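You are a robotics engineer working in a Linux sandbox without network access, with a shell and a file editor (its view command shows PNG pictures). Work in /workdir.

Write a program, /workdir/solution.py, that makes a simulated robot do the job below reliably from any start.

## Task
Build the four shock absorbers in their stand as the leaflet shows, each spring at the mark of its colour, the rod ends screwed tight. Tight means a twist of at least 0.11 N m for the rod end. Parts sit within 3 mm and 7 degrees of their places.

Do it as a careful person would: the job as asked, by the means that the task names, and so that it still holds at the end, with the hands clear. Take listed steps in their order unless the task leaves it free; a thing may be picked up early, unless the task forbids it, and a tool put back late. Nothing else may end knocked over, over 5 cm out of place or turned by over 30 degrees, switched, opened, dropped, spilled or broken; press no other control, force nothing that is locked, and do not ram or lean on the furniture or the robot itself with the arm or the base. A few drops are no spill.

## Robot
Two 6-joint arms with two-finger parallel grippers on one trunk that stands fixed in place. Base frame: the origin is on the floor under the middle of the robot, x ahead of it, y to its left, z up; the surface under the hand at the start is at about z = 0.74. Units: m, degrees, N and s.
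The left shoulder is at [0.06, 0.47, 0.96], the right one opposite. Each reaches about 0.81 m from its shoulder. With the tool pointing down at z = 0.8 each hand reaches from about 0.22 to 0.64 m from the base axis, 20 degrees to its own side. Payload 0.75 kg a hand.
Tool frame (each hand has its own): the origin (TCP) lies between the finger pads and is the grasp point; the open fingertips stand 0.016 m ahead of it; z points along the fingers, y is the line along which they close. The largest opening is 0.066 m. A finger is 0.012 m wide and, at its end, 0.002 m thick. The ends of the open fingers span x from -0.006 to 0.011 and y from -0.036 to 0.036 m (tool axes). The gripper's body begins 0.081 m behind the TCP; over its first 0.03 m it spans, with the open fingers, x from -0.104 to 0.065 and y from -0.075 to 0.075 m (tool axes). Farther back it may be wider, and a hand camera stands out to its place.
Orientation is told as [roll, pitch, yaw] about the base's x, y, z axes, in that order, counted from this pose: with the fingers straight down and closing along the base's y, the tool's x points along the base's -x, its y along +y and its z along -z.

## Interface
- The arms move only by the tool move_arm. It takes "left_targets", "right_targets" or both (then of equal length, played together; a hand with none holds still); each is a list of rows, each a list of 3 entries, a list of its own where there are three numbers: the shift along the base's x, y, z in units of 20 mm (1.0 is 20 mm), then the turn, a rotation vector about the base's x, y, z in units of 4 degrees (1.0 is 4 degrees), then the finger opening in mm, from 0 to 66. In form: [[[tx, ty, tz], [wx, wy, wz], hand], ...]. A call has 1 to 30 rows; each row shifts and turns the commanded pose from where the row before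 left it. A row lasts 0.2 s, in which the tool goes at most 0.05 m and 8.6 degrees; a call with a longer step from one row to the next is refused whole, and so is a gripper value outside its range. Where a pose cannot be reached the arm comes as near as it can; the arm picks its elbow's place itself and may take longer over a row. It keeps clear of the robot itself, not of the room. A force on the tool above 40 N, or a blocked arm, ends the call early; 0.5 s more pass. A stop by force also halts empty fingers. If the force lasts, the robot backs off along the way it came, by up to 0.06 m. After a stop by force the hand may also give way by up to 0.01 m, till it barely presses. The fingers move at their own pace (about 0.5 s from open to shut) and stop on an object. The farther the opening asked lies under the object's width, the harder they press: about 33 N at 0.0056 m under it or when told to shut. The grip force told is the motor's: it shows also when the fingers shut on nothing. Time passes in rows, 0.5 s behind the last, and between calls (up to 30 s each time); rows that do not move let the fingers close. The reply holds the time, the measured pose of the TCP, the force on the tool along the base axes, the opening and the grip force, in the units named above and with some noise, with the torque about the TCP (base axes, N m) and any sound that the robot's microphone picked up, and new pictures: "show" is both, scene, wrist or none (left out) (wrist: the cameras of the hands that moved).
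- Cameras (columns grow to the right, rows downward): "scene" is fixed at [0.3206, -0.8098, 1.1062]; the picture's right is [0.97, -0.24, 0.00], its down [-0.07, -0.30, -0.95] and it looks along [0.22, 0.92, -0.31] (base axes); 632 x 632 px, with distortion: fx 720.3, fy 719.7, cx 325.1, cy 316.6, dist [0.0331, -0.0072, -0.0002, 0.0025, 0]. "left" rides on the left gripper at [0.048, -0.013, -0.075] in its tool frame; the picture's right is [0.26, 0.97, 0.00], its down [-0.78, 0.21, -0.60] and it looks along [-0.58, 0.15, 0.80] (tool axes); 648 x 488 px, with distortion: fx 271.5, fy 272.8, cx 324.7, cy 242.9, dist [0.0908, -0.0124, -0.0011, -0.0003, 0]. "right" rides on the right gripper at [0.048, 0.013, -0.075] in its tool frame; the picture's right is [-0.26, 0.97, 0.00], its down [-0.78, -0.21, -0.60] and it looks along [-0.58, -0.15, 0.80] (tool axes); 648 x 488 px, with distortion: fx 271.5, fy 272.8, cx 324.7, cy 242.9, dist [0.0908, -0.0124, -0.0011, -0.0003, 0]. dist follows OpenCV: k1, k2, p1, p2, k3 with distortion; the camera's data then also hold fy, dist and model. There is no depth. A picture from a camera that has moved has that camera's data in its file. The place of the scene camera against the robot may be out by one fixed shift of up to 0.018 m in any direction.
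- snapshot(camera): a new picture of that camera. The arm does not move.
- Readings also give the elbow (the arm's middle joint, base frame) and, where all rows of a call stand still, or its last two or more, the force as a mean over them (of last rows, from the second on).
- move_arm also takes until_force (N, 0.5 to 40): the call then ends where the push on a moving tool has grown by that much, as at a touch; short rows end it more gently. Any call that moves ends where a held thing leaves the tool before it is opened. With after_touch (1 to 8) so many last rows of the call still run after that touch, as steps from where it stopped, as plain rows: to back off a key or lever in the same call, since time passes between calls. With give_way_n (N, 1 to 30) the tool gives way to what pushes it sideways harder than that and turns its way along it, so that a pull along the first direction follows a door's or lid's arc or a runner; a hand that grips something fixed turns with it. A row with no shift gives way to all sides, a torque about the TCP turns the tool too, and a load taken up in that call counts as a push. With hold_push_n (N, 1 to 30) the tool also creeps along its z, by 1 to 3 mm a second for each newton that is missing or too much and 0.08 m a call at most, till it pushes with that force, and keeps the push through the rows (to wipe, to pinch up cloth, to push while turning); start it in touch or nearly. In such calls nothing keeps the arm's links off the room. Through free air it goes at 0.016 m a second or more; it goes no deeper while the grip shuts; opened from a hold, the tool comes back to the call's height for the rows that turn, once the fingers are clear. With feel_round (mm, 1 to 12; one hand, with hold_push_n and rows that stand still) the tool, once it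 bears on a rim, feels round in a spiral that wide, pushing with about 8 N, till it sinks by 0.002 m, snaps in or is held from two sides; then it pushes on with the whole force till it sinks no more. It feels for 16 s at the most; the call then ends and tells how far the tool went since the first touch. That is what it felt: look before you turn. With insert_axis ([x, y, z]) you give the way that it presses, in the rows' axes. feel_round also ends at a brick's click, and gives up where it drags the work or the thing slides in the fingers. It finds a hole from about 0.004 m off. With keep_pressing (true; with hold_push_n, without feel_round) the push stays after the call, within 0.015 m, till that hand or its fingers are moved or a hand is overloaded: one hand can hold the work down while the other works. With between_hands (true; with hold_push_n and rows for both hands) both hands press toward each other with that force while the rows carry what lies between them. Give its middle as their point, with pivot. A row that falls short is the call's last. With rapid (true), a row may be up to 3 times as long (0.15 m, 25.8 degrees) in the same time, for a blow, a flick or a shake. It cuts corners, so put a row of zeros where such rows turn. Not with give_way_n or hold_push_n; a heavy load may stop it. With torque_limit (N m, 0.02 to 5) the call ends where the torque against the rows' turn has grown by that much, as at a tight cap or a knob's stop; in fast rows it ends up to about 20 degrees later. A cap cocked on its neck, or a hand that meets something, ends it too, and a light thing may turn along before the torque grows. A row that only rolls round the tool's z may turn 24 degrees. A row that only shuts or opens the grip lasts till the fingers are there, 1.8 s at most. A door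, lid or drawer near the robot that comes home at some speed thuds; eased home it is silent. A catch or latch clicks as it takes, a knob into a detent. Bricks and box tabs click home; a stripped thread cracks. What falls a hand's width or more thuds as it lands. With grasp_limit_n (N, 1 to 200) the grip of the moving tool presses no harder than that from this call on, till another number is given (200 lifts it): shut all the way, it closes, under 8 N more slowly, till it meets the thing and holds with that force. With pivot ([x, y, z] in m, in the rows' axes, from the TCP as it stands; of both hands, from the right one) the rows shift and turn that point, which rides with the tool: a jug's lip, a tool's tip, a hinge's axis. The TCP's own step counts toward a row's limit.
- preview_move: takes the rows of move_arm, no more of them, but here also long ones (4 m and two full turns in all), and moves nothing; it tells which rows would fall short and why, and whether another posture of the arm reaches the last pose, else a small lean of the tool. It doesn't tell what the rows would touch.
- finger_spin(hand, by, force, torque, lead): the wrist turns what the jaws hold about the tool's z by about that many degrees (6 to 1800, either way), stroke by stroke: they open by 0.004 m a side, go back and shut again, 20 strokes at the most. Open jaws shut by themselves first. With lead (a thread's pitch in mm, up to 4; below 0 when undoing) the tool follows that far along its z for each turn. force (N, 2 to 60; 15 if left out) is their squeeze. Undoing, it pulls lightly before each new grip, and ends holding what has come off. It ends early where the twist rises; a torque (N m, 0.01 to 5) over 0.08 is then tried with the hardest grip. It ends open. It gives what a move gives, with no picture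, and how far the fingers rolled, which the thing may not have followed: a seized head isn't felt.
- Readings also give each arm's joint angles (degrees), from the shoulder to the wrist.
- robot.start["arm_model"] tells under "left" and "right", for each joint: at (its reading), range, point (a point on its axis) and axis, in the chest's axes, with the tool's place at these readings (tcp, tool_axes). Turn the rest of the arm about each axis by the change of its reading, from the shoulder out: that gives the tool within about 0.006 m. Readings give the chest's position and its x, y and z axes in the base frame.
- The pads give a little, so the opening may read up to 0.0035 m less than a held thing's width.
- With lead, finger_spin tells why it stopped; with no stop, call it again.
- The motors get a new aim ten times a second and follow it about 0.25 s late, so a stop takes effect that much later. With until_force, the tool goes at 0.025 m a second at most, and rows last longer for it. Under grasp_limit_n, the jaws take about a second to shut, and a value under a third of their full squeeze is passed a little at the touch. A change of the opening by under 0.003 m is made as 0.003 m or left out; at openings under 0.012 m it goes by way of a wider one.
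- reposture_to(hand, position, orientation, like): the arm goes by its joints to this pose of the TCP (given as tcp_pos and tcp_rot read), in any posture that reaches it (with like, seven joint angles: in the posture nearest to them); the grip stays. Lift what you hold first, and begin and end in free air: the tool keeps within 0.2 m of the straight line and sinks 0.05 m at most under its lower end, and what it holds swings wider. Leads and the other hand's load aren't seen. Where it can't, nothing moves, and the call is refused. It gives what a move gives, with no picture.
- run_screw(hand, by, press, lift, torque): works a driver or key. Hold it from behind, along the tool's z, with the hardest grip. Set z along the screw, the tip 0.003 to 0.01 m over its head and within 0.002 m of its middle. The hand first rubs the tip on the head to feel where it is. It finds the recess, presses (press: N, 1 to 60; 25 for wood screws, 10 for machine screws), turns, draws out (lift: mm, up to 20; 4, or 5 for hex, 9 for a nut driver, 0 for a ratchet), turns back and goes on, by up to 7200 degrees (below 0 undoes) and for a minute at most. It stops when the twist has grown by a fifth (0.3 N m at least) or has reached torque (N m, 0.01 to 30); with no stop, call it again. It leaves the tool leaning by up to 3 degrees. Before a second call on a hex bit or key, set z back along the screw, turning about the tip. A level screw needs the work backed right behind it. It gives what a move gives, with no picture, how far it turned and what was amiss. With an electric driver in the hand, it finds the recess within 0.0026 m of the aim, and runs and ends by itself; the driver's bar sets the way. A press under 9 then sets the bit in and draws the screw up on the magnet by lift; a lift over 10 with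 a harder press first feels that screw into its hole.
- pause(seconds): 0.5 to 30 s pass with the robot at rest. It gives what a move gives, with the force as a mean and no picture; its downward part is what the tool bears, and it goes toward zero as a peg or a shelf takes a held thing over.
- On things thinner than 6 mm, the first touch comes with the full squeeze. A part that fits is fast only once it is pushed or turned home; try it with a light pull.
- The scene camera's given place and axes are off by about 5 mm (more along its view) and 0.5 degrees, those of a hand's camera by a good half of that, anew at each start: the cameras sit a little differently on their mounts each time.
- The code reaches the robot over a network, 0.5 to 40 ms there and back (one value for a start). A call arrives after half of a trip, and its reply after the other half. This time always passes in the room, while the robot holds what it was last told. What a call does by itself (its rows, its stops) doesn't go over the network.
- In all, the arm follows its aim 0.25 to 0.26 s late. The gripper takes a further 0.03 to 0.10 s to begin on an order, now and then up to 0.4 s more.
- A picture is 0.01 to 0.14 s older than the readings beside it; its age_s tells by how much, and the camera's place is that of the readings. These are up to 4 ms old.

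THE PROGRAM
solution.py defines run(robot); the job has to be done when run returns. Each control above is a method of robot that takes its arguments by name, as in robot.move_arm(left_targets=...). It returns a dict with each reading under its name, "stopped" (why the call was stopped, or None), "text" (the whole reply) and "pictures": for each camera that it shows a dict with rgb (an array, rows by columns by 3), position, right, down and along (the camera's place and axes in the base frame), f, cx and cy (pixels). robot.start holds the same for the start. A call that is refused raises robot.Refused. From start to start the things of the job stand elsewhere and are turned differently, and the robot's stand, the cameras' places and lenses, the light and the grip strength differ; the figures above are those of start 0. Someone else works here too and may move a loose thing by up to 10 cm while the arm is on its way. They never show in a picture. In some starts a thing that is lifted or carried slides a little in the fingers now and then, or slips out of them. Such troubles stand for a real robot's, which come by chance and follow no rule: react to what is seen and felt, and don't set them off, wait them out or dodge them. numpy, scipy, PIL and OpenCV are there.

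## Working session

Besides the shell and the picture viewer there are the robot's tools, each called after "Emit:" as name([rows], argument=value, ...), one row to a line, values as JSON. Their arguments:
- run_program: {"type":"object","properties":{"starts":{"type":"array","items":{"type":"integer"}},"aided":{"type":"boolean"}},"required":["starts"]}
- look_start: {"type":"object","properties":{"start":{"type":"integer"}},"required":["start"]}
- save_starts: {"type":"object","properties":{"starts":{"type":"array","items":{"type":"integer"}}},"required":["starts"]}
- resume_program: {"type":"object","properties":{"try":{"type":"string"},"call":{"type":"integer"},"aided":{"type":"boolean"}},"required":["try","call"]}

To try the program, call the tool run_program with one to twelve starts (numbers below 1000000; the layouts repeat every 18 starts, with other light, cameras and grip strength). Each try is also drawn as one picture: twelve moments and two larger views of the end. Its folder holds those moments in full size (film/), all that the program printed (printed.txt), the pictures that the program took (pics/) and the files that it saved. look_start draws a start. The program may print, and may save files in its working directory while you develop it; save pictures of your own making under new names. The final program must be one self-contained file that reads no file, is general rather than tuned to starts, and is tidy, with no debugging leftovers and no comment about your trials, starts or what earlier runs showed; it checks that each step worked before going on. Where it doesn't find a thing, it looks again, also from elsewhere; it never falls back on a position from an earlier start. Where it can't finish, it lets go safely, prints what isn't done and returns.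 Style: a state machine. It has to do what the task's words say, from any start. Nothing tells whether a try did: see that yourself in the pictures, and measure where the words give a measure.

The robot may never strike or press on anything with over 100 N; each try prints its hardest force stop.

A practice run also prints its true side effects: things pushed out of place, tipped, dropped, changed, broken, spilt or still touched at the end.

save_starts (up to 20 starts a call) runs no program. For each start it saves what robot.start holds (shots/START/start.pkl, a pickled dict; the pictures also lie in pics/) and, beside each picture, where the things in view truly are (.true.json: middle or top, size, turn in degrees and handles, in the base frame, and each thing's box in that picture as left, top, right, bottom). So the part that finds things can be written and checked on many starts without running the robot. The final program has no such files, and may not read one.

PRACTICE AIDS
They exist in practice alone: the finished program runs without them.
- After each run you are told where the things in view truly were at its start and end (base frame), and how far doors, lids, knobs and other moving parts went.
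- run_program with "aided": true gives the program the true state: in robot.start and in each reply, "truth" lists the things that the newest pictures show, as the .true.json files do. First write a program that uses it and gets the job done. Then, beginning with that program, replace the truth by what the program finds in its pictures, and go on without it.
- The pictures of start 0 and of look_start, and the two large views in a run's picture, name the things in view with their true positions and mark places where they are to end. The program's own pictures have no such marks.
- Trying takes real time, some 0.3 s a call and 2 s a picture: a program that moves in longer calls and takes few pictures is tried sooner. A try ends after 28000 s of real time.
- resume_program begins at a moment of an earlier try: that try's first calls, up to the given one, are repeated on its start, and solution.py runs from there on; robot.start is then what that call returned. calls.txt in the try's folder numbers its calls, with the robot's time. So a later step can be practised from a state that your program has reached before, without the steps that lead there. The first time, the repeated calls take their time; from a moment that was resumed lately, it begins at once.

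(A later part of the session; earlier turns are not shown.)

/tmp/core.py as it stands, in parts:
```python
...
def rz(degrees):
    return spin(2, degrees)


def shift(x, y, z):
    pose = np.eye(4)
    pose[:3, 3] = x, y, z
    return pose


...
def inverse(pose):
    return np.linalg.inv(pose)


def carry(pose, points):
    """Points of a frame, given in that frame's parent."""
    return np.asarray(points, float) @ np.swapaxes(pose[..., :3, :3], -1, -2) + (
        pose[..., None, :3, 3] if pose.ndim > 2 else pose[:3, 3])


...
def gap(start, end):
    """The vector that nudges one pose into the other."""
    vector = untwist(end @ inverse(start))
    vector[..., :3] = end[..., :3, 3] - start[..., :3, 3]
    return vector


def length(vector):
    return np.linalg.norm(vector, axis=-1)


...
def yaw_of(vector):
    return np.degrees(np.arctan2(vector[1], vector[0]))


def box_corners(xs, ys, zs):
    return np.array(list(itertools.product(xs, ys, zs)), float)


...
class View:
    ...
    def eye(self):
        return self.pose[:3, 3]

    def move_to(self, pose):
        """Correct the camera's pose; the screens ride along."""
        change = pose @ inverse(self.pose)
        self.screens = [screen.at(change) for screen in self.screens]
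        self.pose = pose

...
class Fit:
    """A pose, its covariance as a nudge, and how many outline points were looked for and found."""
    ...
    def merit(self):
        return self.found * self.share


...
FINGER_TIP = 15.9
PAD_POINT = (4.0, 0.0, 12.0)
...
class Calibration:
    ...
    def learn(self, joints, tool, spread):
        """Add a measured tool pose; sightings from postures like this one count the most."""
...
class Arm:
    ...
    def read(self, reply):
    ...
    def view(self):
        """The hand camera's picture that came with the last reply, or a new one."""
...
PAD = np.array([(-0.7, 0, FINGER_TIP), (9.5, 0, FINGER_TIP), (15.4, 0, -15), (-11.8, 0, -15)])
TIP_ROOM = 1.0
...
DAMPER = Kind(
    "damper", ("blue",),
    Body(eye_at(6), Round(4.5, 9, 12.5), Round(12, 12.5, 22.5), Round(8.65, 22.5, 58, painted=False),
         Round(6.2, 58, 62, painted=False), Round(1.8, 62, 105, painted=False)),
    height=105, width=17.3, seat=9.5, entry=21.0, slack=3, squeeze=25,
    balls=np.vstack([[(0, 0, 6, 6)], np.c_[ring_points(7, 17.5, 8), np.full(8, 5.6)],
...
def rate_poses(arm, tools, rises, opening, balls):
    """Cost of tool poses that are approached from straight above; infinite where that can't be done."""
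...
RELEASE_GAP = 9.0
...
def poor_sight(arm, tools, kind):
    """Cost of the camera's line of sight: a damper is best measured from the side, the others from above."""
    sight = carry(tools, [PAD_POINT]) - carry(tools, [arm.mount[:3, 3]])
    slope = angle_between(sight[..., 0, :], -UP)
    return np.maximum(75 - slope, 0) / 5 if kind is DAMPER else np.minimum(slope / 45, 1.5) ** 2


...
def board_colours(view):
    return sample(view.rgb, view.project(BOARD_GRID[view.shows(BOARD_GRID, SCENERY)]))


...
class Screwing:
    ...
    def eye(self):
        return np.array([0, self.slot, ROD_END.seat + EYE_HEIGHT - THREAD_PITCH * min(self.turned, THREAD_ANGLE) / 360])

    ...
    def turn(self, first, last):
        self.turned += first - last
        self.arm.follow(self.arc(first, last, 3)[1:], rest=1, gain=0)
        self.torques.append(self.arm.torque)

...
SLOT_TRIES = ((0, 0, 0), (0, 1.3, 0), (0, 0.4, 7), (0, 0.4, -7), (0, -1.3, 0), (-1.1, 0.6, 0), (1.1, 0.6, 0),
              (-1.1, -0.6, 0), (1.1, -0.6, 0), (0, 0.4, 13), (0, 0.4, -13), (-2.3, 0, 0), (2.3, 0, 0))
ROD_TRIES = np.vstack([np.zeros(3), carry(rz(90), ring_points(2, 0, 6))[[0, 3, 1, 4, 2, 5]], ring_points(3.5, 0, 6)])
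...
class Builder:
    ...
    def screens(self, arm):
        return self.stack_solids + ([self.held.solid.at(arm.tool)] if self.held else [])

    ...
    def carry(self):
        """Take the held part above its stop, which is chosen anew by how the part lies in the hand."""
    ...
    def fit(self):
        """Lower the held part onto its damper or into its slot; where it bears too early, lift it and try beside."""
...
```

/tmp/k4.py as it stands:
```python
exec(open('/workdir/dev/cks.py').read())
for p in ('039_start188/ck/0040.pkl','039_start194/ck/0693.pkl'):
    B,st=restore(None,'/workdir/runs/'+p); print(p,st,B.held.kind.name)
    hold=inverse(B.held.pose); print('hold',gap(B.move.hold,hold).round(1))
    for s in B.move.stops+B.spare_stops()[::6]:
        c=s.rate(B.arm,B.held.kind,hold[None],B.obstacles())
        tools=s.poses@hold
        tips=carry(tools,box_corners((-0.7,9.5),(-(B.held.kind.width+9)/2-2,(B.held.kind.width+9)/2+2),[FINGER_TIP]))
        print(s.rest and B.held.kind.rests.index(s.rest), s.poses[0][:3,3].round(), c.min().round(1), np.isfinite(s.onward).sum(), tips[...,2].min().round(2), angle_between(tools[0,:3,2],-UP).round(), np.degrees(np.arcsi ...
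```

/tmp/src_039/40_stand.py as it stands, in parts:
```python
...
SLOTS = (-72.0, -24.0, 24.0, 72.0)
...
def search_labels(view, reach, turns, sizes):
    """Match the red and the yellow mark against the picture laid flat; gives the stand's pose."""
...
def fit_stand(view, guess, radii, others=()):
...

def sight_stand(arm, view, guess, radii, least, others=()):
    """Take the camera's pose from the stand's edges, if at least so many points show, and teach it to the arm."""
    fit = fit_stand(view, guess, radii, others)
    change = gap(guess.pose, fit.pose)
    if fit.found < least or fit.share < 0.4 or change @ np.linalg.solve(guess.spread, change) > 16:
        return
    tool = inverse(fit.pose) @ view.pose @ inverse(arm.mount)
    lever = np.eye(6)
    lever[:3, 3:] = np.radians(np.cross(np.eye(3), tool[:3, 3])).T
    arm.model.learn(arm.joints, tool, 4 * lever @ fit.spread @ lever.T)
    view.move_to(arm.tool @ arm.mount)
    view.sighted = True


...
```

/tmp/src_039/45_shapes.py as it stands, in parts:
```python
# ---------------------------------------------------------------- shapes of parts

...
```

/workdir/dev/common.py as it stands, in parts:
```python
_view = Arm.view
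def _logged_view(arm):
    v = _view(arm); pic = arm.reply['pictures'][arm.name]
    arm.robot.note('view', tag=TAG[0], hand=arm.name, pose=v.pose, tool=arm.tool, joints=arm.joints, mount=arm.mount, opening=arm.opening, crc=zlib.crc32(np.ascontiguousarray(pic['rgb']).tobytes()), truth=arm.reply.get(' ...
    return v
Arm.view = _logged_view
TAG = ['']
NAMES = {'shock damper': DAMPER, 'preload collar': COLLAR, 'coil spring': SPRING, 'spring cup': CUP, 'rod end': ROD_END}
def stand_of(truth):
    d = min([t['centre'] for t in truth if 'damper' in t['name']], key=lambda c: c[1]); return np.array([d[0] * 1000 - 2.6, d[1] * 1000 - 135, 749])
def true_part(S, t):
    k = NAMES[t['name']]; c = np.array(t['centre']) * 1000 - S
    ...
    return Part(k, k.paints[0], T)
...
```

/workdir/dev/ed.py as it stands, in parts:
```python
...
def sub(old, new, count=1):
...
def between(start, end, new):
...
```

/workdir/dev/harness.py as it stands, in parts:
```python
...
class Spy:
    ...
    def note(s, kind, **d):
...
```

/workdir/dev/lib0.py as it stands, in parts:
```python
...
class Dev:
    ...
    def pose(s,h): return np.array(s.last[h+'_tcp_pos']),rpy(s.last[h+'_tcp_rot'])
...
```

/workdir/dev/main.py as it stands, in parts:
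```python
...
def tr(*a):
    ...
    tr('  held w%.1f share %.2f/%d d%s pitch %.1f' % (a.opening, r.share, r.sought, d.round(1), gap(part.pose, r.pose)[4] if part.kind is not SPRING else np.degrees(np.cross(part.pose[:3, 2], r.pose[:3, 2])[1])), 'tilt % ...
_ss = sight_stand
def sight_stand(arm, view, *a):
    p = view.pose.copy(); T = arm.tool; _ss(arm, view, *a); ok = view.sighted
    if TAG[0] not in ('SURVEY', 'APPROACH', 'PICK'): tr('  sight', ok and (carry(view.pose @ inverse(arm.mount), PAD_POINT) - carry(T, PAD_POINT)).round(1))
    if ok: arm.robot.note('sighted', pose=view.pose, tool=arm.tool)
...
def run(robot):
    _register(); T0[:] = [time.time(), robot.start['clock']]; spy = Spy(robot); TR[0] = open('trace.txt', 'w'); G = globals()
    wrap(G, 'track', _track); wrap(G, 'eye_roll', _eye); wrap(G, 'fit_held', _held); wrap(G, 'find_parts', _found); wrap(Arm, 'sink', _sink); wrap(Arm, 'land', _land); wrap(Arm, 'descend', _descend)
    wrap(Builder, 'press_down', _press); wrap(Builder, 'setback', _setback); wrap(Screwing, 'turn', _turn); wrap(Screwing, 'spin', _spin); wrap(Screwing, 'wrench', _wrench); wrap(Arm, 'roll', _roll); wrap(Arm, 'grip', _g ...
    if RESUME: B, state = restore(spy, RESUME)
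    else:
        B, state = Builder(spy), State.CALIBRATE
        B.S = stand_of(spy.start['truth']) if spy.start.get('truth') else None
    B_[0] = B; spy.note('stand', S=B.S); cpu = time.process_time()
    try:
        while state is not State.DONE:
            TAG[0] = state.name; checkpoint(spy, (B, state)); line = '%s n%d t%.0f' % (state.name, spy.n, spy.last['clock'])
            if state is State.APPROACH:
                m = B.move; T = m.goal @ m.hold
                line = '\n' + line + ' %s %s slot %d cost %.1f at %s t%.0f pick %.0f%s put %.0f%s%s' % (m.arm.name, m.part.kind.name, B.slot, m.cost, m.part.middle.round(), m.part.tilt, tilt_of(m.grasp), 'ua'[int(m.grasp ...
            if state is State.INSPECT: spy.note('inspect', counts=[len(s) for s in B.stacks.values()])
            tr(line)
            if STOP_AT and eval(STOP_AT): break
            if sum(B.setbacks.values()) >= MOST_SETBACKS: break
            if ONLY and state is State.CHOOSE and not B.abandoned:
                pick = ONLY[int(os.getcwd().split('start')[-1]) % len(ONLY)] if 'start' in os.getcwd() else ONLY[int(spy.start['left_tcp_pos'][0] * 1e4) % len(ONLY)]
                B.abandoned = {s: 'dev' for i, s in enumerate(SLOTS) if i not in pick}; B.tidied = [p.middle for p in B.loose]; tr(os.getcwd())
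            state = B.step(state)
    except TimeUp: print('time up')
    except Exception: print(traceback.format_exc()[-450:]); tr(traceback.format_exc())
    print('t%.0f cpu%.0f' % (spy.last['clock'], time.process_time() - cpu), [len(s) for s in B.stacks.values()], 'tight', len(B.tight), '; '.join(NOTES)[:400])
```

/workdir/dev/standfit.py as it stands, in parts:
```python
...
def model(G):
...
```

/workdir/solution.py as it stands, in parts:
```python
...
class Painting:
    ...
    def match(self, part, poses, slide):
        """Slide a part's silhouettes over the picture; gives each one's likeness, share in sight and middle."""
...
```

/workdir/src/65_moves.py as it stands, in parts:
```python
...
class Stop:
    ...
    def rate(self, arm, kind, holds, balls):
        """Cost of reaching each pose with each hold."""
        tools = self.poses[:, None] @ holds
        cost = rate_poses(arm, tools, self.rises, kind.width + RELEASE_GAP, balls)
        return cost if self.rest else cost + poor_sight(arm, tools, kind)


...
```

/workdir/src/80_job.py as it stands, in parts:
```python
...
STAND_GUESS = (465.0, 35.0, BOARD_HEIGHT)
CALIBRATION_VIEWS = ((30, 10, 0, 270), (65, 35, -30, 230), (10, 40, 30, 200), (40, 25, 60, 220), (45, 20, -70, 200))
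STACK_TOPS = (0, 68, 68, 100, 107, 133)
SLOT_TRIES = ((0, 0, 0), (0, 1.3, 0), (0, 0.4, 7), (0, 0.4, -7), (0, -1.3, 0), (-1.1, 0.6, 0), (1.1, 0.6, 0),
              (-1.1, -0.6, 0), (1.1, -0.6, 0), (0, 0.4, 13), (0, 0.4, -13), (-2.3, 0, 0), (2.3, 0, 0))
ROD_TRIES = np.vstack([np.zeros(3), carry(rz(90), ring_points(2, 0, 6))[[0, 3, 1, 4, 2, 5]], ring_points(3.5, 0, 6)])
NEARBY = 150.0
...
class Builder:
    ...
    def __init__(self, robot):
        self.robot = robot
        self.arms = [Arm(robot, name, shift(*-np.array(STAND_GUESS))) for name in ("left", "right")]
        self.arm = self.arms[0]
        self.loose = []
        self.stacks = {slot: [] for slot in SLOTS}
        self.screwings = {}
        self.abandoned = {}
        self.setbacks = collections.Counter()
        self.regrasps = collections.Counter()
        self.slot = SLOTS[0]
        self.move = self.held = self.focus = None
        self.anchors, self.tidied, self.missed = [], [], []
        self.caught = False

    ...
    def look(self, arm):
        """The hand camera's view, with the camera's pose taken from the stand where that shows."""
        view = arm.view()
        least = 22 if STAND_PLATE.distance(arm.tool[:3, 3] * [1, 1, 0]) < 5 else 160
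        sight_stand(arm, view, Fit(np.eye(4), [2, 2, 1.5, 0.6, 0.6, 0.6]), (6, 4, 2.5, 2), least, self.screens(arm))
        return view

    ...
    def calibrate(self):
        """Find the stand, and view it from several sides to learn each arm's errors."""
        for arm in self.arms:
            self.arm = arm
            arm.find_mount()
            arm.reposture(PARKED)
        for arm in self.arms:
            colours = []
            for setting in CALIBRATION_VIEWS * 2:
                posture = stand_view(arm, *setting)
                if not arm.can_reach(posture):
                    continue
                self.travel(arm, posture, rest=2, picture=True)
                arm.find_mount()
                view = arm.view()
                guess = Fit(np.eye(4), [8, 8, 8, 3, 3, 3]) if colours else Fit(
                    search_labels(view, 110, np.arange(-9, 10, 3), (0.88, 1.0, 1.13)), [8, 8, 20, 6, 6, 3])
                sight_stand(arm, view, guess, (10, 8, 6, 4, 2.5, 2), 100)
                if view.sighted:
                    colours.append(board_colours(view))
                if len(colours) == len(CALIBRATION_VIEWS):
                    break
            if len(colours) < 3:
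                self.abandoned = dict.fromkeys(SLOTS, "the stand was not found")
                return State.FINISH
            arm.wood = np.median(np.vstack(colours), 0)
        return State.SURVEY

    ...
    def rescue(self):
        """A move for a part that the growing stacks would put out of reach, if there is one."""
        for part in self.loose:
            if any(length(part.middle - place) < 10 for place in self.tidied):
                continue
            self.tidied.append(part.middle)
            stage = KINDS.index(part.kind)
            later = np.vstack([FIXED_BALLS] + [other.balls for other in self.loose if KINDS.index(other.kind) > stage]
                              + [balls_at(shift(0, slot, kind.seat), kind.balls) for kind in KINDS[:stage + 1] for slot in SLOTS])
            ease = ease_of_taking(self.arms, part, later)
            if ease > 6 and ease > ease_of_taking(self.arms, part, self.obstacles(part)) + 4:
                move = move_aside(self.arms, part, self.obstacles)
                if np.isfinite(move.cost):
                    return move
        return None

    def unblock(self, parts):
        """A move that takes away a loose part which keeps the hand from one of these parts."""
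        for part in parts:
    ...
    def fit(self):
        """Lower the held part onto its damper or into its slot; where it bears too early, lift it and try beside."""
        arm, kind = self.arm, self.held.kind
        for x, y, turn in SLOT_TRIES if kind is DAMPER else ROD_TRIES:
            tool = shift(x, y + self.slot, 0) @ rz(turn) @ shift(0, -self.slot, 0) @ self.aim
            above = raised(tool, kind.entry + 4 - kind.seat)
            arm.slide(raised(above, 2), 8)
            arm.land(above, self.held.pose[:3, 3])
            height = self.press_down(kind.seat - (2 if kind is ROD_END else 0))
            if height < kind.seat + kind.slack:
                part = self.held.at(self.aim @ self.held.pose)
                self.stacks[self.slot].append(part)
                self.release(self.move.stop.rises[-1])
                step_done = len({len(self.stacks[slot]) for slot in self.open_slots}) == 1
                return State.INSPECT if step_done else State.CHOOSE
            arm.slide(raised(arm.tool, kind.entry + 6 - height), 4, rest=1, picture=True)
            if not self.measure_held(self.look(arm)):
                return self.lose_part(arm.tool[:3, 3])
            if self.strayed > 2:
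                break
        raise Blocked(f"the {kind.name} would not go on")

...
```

```bash
cd /workdir; export OMP_NUM_THREADS=1 OPENBLAS_NUM_THREADS=1; cat > /tmp/e2.py <<'E'
exec(open('/workdir/dev/ed.py').read())
# stand search
between('def sight_stand(','# ---------------------------------------------------------------- shapes' ,'') if 0 else None
s=open('/workdir/src/40_stand.py').read()
i=s.index('def sight_stand(')
s=s[:i]+'''def search_stand(view, turns, sizes, doubt, others=()):
    """Fit the stand where it ought to be and where its marks show; gives the better fit."""
    guesses = (np.eye(4), search_labels(view, 110, turns, sizes))
    return max((fit_stand(view, Fit(guess, doubt), (10, 8, 6, 4, 2.5, 2), others) for guess in guesses), key=Fit.merit)


def take_bearings(arm, view, stand):
    """Take the camera's pose from a fit of the stand, and teach it to the arm."""
    tool = inverse(stand.pose) @ view.pose @ inverse(arm.mount)
    lever = np.eye(6)
    lever[:3, 3:] = np.radians(np.cross(np.eye(3), tool[:3, 3])).T
    arm.model.learn(arm.joints, tool, 4 * lever @ stand.spread @ lever.T)
    view.move_to(arm.tool @ arm.mount)
    view.sighted = True


def sight_stand(arm, view, least, others):
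    """Take bearings if at least so many points of the stand's edges show about where they ought to."""
    guess = Fit(np.eye(4), [2, 2, 1.5, 0.6, 0.6, 0.6])
    stand = fit_stand(view, guess, (6, 4, 2.5, 2), others)
    change = gap(guess.pose, stand.pose)
    if stand.found >= least and stand.share >= 0.4 and change @ np.linalg.solve(guess.spread, change) <= 16:
        take_bearings(arm, view, stand)


def stand_slide(view, others):
    """How the stand has slid on the board, if a view shows that it has."""
    stand = search_stand(view, np.arange(-15, 16, 5), (1.0,), [8, 8, 1, 0.3, 0.3, 4], others)
    slide, slots = shift(*stand.pose[:2, 3], 0) @ rz(yaw_of(stand.pose[:3, 0])), box_corners([0], SLOTS, [0])
    return slide if stand.merit() > 70 and length(carry(slide, slots) - slots).max() > 1.3 else None

'''
open('/workdir/src/40_stand.py','w').write(s)
sub('''sight_stand(arm, view, Fit(np.eye(4), [2, 2, 1.5, 0.6, 0.6, 0.6]), (6, 4, 2.5, 2), least, self.screens(arm))''','''sight_stand(arm, view, least, self.screens(arm))''')
sub('''                guess = Fit(np.eye(4), [8, 8, 8, 3, 3, 3]) if colours else Fit(
                    search_labels(view, 110, np.arange(-9, 10, 3), (0.88, 1.0, 1.13)), [8, 8, 20, 6, 6, 3])
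                sight_stand(arm, view, guess, (10, 8, 6, 4, 2.5, 2), 100)
                if view.sighted:
                    colours.append(board_colours(view))
''','''                stand = search_stand(view, np.arange(-9, 10, 3), (0.88, 1.0, 1.13), [8, 8, 20, 6, 6, 3])
                if stand.share > 0.65 and stand.found > 150:
                    take_bearings(arm, view, stand)
                    colours.append(board_colours(view))
''')
sub('''CALIBRATION_VIEWS = ((30, 10, 0, 270), (65, 35, -30, 230), (10, 40, 30, 200), (40, 25, 60, 220), (45, 20, -70, 200))''',
'''CALIBRATION_VIEWS = ((30, 19, 0, 270), (40, 25, 60, 220), (45, 20, -70, 200), (65, 35, -30, 230), (10, 40, 30, 200))''')
sub('''        """Cost of reaching each pose with each hold."""
        tools = self.poses[:, None] @ holds
        cost = rate_poses(arm, tools, self.rises, kind.width + RELEASE_GAP, balls)
        return cost if self.rest else cost + poor_sight(arm, tools, kind)
''','''        """Cost of reaching each pose with each hold; where the fingers touch the board first, the part falls a little."""
        tools, opening = self.poses[:, None] @ holds, kind.width + RELEASE_GAP
        if not self.rest:
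            return rate_poses(arm, tools, self.rises, opening, balls) + poor_sight(arm, tools, kind)
        tips = box_corners(PAD[:2, 0], (-opening / 2 - 2, opening / 2 + 2), [FINGER_TIP])
        fall = np.clip(TIP_ROOM - carry(tools, tips)[..., 2].min(-1), 0, 5)
        tools[..., 2, 3] += fall
        return rate_poses(arm, tools, self.rises, opening, balls) + 2 * fall
''')
sub('''SLOT_TRIES = ((0, 0, 0), (0, 1.3, 0), (0, 0.4, 7), (0, 0.4, -7), (0, -1.3, 0), (-1.1, 0.6, 0), (1.1, 0.6, 0),
              (-1.1, -0.6, 0), (1.1, -0.6, 0), (0, 0.4, 13), (0, 0.4, -13), (-2.3, 0, 0), (2.3, 0, 0))
''','''SLOT_TRIES = ((0, 0.8, 0), (-0.5, 1.7, 0), (1.3, 1, 0), (-1.4, 0.6, 0), (0, 0.8, 7), (0, 0.8, -7), (0, -0.5, 0),
              (0, 0.8, 13), (0, 0.8, -13), (2.4, 1, 0), (-2.5, 0.8, 0), (0.5, 2.6, 0), (0, -1.6, 0))
''')
sub('''        """Lower the held part onto its damper or into its slot; where it bears too early, lift it and try beside."""
''','''        """Lower the held part onto its damper or into its slot; where it bears too early, lift it and try beside.

        The tries are shifts along x and toward the arm's own side, and a turn.
        """
''')
sub('''        for x, y, turn in SLOT_TRIES if kind is DAMPER else ROD_TRIES:
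            tool = shift(x, y + self.slot, 0) @''','''        for x, side, turn in SLOT_TRIES if kind is DAMPER else ROD_TRIES:
            tool = shift(x, self.slot - arm.sign * side, 0) @''')
sub('''        for part in self.loose:
            if any(length(part.middle - place) < 10 for place in self.tidied):
                continue
            self.tidied.append(part.middle)
''','''        for part in self.loose if self.setbacks[self.task] < 3 else ():
            if any(length(part.middle - place) < 10 for place in self.checked):
                continue
''')
sub('''                if np.isfinite(move.cost):
                    return move
        return None

    def unblock''','''                if np.isfinite(move.cost):
                    return move
            self.checked.append(part.middle)
        return None

    def unblock''')
sub('self.anchors, self.tidied, self.missed = [], [], []','self.anchors, self.checked, self.missed = [], [], []')
sub('B.tidied = [p.middle','B.checked = [p.middle')
sub('''_ss = sight_stand
def sight_stand(arm, view, *a):
    p = view.pose.copy(); T = arm.tool; _ss(arm, view, *a); ok = view.sighted
''','''_ss, _tb = sight_stand, take_bearings
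def take_bearings(arm, view, fit):
    T = arm.tool; _tb(arm, view, fit)
    if TAG[0] == 'CALIBRATE': tr('  bearings %.2f' % fit.share, (carry(arm.tool, PAD_POINT) - carry(T, PAD_POINT)).round(1)); arm.robot.note('sighted', pose=view.pose, tool=arm.tool)
def sight_stand(arm, view, *a):
    p = view.pose.copy(); T = arm.tool; _ss(arm, view, *a); ok = view.sighted
''')
E
python /tmp/e2.py; python /tmp/k4.py; tail -5 src/40_stand.py; head -3 src/45_shapes.py
```

```text
039_start188/ck/0040.pkl State.RECOVER collar
hold [-1.5  0.2 -1.3 -0.2  0.1  0. ]
0 [-90. -30.   0.] 2.6 24 -0.3 33.0 0.0
0 [-90. -80.   0.] 2.6 24 -0.3 33.0 0.0
0 [-160.    0.    0.] 2.6 24 -0.3 33.0 0.0
0 [-80.  60.   0.] 2.8 24 -0.3 33.0 0.0
0 [-130. -110.    0.] 2.6 24 -0.3 33.0 0.0
0 [-90. 120.   0.] 2.6 24 -0.3 33.0 0.0
1 [-94. -30.  12.] inf 24 6.1 57.0 0.0
1 [-94. -80.  12.] inf 24 6.1 57.0 0.0
1 [-164.    0.   12.] inf 24 6.1 57.0 0.0
1 [-84.  60.  12.] inf 24 6.1 57.0 0.0
1 [-134. -110.   12.] inf 24 6.1 57.0 0.0
1 [-94. 120.  12.] inf 24 6.1 57.0 0.0
0 [-90. -30.   0.] 2.6 24 -0.3 33.0 0.0
1 [-94. -30.  12.] inf 24 6.1 57.0 0.0
039_start194/ck/0693.pkl State.RECOVER rod end
hold [ 2.7 -0.7 -4.   0.4  1.1  1.7]
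0 [-100.   20.    0.] inf 24 -0.45 110.0 0.4
0 [-130.  -20.    0.] inf 24 -0.45 110.0 0.4
0 [-150.   30.    0.] inf 24 -0.45 110.0 0.4
0 [-100.   70.    0.] inf 24 -0.45 110.0 0.4
0 [-130.  -70.    0.] inf 24 -0.45 110.0 0.4
0 [-150.   80.    0.] inf 24 -0.45 110.0 0.4
1 [-107.   20.    6.] 5.3 24 -1.65 13.0 1.7
1 [-137.  -20.    6.] 5.3 24 -1.65 13.0 1.7
1 [-157.   30.    6.] 5.3 24 -1.65 13.0 1.7
1 [-107.   70.    6.] 8.7 24 -1.65 13.0 1.7
1 [-137.  -70.    6.] 5.3 24 -1.65 13.0 1.7
1 [-157.   80.    6.] 5.6 24 -1.65 13.0 1.7
2 [-107.   20.    5.] inf 24 -7.64 93.0 86.7
2 [-137.  -20.    5.] inf 24 -7.64 93.0 86.7
2 [-157.   30.    5.] inf 24 -7.64 93.0 86.7
2 [-107.   70.    5.] inf 24 -7.64 93.0 86.7
2 [-137.  -70.    5.] inf 24 -7.64 93.0 86.7
2 [-157.   80.    5.] inf 24 -7.64 93.0 86.7
0 [-100.   20.    0.] inf 24 -0.45 110.0 0.4
1 [-107.   20.    6.] 5.3 24 -1.65 13.0 1.7
2 [-107.   20.    5.] inf 24 -7.64 93.0 86.7
    """How the stand has slid on the board, if a view shows that it has."""
    stand = search_stand(view, np.arange(-15, 16, 5), (1.0,), [8, 8, 1, 0.3, 0.3, 4], others)
    slide, slots = shift(*stand.pose[:2, 3], 0) @ rz(yaw_of(stand.pose[:3, 0])), box_corners([0], SLOTS, [0])
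    return slide if stand.merit() > 70 and length(carry(slide, slots) - slots).max() > 1.3 else None

# ---------------------------------------------------------------- shapes of parts

EDGE_COLOURS = {"dark": LIGHTER, "blue": (0.8, 0, -0.5), "red": (-0.6, 1, 0), "yellow": (-0.35, -0.35, 1.1)}
```

```bash
cd /workdir && ls && wc -l src/*.py && cat mk.sh build.sh
```

```text
build.sh
dev
mk.sh
pics
runs
shots
solution.py
src
start0
   148 src/10_geometry.py
   191 src/20_vision.py
   367 src/30_arm.py
    87 src/40_stand.py
   126 src/45_shapes.py
   179 src/50_parts.py
   157 src/60_plan.py
   150 src/65_moves.py
   336 src/70_sight.py
   140 src/75_screw.py
   520 src/80_job.py
  2401 total
#!/bin/bash
# mk.sh [resume checkpoint] [stop expression]
cd /workdir; sed "s#^RESUME = ''#RESUME = '$1'#; s#^STOP_AT = None#STOP_AT = \"$2\"#" dev/main.py > /tmp/main.py; ./build.sh dev/common.py /tmp/main.py
#!/bin/bash
cd /workdir; cat src/[0-9]*.py > /tmp/core.py
if [ "$1" = final ]; then cp /tmp/core.py solution.py; else cat /tmp/core.py dev/harness.py "$@" > solution.py; fi
python -c "import ast;ast.parse(open('solution.py').read())"
```

```bash
cd /workdir && export OMP_NUM_THREADS=1 OPENBLAS_NUM_THREADS=1 && ./build.sh final && python - <<'E'
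import re
s=open('solution.py').read()
L=s.split('\n')
for i,l in enumerate(L):
    if re.match(r'(class|def) ',l):
        j=i-1
        while L[j].startswith('@') : j-=1
        if not (L[j]=='' and L[j-1]=='' and L[j-2]!=''): print(i+1,repr(L[j-2]),repr(L[j-1]),repr(L[j]),l)
print(len(L), max(len(l) for l in L))
E
python -m pyflakes solution.py 2>&1 | head; cat dev/main.py; cat /tmp/f2.py
```

```text
23 '' '# ---------------------------------------------------------------- geometry' '' def spin(axis, degrees):
151 '' '# ---------------------------------------------------------------- pictures' '' def sample(image, pixels):
2402 130
python3.13: No module named pyflakes
RESUME = ''
STOP_AT = None
B_ = [None]; TR = [None]; T0 = [0]
MOST_SETBACKS, MINUTES, ONLY = 14, 112, None
class TimeUp(BaseException): pass
def tr(*a):
    if time.time() - T0[0] > 60 * MINUTES or (B_[0] and B_[0].robot.last['clock'] - T0[1] > 33 * MINUTES): T0[:] = [1e12, 1e12]; raise TimeUp()
    TR[0].write(' '.join(str(x) for x in a) + '\n'); TR[0].flush()
def wrap(owner, name, after):
    get = (lambda: owner[name]) if isinstance(owner, dict) else (lambda: getattr(owner, name)); f = get()
    def g(*a, **k):
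        r = f(*a, **k)
        try: after(r, *a, **k)
        except Exception: tr('logerr', traceback.format_exc()[-200:])
        return r
    if isinstance(owner, dict): owner[name] = g
    else: setattr(owner, name, g)
def tilt_of(T): return angle_between(T[:3, 2], -UP)
def true_near(kind, point):
    spy = B_[0].robot; S = getattr(B_[0], 'S', None)
    if S is None or not spy.truth: return ''
    L = [(np.array(t['centre']) * 1000 - S, t) for t in spy.truth if NAMES.get(t['name']) is kind]
    if not L: return ''
    c, t = min(L, key=lambda a: length(a[0] - point))
    return 'true %s t%s y%s' % ((c - point).round(1), t['tilt'], t['yaw']) if length(c - point) < 25 else ''
def centre(p): return carry(p.pose, (0, 0, p.kind.height / 2))
def _track(r, painting, part):
    B_[0].robot.note('track', part=plain(part), seen=r and plain(r))
    tr('  track', None if r is None else '%s a%.0f rest%d' % ((centre(r) - centre(part)).round(1), angle_between(r.pose[:3, 2], part.pose[:3, 2]), r.kind.rests.index(r.rest)), true_near(part.kind, centre(r or part)))
def _held(r, view, mount, part, anchors):
    r, slid = r; part = part.at(anchors[-1])
    a = B_[0].arm; B_[0].robot.note('held', part=plain(part), fit=r.pose); w = part.at(a.tool @ r.pose); d = centre(part.at(r.pose)) - centre(part)
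    tr('  held w%.1f share %.2f/%d d%s pitch %.1f' % (a.opening, r.share, r.sought, d.round(1), gap(part.pose, r.pose)[4] if part.kind is not SPRING else np.degrees(np.cross(part.pose[:3, 2], r.pose[:3, 2])[1])), 'tilt %.1f' % w.tilt, 'SLID' * slid, true_near(part.kind, centre(w)))
_ss, _tb = sight_stand, take_bearings
def take_bearings(arm, view, fit):
    T = arm.tool; _tb(arm, view, fit)
    if TAG[0] == 'CALIBRATE': tr('  bearings %.2f' % fit.share, (carry(arm.tool, PAD_POINT) - carry(T, PAD_POINT)).round(1)); arm.robot.note('sighted', pose=view.pose, tool=arm.tool)
def sight_stand(arm, view, *a):
    p = view.pose.copy(); T = arm.tool; _ss(arm, view, *a); ok = view.sighted
    if TAG[0] not in ('SURVEY', 'APPROACH', 'PICK'): tr('  sight', ok and (carry(view.pose @ inverse(arm.mount), PAD_POINT) - carry(T, PAD_POINT)).round(1))
    if ok: arm.robot.note('sighted', pose=view.pose, tool=arm.tool)
    return ok
SINKS = []
def _sink(r, arm, depth, *a, **k): SINKS.append('%.1f/%.1f' % (r, depth))
def _press(r, B, level):
    f = carry(B.arm.tool, B.held.pose[:3, 3]); tr('  press', ' '.join(s.split('/')[0] if s.endswith('/5.0') else s.replace('/2.5', "'") for s in SINKS), 'foot', (f - [0, B.slot * (B.move.stop.rest is None), 0]).round(1)); SINKS.clear()
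def _land(r, arm, goal, point=(0, 0, 0), *a, **k):
    SINKS.clear(); e = carry(arm.tool, point) - carry(goal, point); calls = arm.robot.n - LAND[0]
    if calls > 4 or length(e) > 1.5: tr('  land', calls, e.round(1), 'trim', abs(arm.trim).max(0).round(1))
LAND = [0]; _ld = Arm.land
def _land0(arm, *a, **k): LAND[0] = arm.robot.n; return _ld(arm, *a, **k)
Arm.land = _land0
def _descend(r, arm, goal, rise, point=PAD_POINT): tr('  descend', ' '.join(SINKS), (carry(arm.tool, point) - carry(goal, point)).round(1)); SINKS.clear()
def _setback(r, B, reason): tr('  SETBACK', reason); NOTES.append('%s:%s' % (TAG[0], reason[:50]))
LAGS = []
def _turn(r, s, *d):
    a = s.arm; LAGS.append('%.0f' % (100 * a.torque)); end_of(s)
def end_of(s):
    a = s.arm; END[:] = ['w%.1f f%.0f' % (a.opening, a.reply[a.name + '_gripper_force']), (carry(a.tool, EYE_IN_TOOL) - s.eye).round(1), true_near(DAMPER, np.array([0, s.slot, 62]))]
def _roll(r, a, d, rest=0):
    if rest: _turn(r, B_[0].screwings[B_[0].slot])
def _grip(r, a, o, *k):
    if TAG[0] in ('SCREW', 'TIGHTEN') and o < 10: LAGS.append('%s w%.1f:' % ((carry(a.tool, EYE_IN_TOOL) - B_[0].screwings[B_[0].slot].eye).round(1), a.opening))
END = []
def _spin(r, s):
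    a = s.arm; s.turned < 181 and tr('  posture', a.name, a.joints.round(), 'tilt', s.spin_tilt, s.wrench_tilt)
    tr('  spin %d' % s.turned, *LAGS, *END); LAGS.clear()
def _wrench(r, s): tr('  wrench %d' % s.turned, *LAGS, *END, 'TIGHT' * int(s.tight)); LAGS.clear()
def _slide(r, *a):
    if r is not None: tr('  STAND SLID', r[:2, 3].round(1), round(yaw_of(r[:3, 0]), 1)); NOTES.append('slid%s' % r[:2, 3].round())
def _shown(r, view, slot):
    if r != len(B_[0].stacks[slot]): tr('  SHOWN', slot, r, len(B_[0].stacks[slot]))
def _release(r, B, rise):
    if TAG[0] == 'FIT': p = B.stacks[B.slot][-1]; tr('  released', true_near(p.kind, centre(p)))
def _back(r, s, d): abs(d) == 90 and tr('  pinch failed', d)
def _found(r, P, known=()): tr('  found in %d views (%d seeds):' % (len(P), sum(len(list(p.seeds())) for p in P)), ' '.join('%s%s%.2f' % (p.kind.name[:2], p.middle.round().astype(int)[:2], p.sureness) for p in r))
def _eye(r, view, pose):
    if TAG[0] == 'CARRY': tr('  eye roll', round(r))
NOTES = []
def run(robot):
    _register(); T0[:] = [time.time(), robot.start['clock']]; spy = Spy(robot); TR[0] = open('trace.txt', 'w'); G = globals()
    wrap(G, 'track', _track); wrap(G, 'eye_roll', _eye); wrap(G, 'fit_held', _held); wrap(G, 'find_parts', _found); wrap(Arm, 'sink', _sink); wrap(Arm, 'land', _land); wrap(Arm, 'descend', _descend)
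    wrap(Builder, 'press_down', _press); wrap(Builder, 'setback', _setback); wrap(Screwing, 'turn', _turn); wrap(Screwing, 'spin', _spin); wrap(Screwing, 'wrench', _wrench); wrap(Arm, 'roll', _roll); wrap(Arm, 'grip', _grip); wrap(G, 'stand_slide', _slide); wrap(G, 'parts_shown', _shown); wrap(Builder, 'release', _release); wrap(Screwing, 'go_back', _back)
    if RESUME: B, state = restore(spy, RESUME)
    else:
        B, state = Builder(spy), State.CALIBRATE
        B.S = stand_of(spy.start['truth']) if spy.start.get('truth') else None
    B_[0] = B; spy.note('stand', S=B.S); cpu = time.process_time()
    try:
        while state is not State.DONE:
            TAG[0] = state.name; checkpoint(spy, (B, state)); line = '%s n%d t%.0f' % (state.name, spy.n, spy.last['clock'])
            if state is State.APPROACH:
                m = B.move; T = m.goal @ m.hold
                line = '\n' + line + ' %s %s slot %d cost %.1f at %s t%.0f pick %.0f%s put %.0f%s%s' % (m.arm.name, m.part.kind.name, B.slot, m.cost, m.part.middle.round(), m.part.tilt, tilt_of(m.grasp), 'ua'[int(m.grasp[2, 0] > 0)], tilt_of(T), 'ua'[int(T[2, 0] > 0)], ' -> %s' % m.goal[:3, 3].round() if m.stop.rest else '')
            if state is State.INSPECT: spy.note('inspect', counts=[len(s) for s in B.stacks.values()])
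            tr(line)
            if STOP_AT and eval(STOP_AT): break
            if sum(B.setbacks.values()) >= MOST_SETBACKS: break
            if ONLY and state is State.CHOOSE and not B.abandoned:
                pick = ONLY[int(os.getcwd().split('start')[-1]) % len(ONLY)] if 'start' in os.getcwd() else ONLY[int(spy.start['left_tcp_pos'][0] * 1e4) % len(ONLY)]
                B.abandoned = {s: 'dev' for i, s in enumerate(SLOTS) if i not in pick}; B.checked = [p.middle for p in B.loose]; tr(os.getcwd())
            state = B.step(state)
    except TimeUp: print('time up')
    except Exception: print(traceback.format_exc()[-450:]); tr(traceback.format_exc())
    print('t%.0f cpu%.0f' % (spy.last['clock'], time.process_time() - cpu), [len(s) for s in B.stacks.values()], 'tight', len(B.tight), '; '.join(NOTES)[:400])
exec(open('/workdir/dev/fake.py').read().replace("if __name__ == '__main__'","if 0"))
fake_run(sys.argv[1],eval(sys.argv[2]),stop=sys.argv[3])
```

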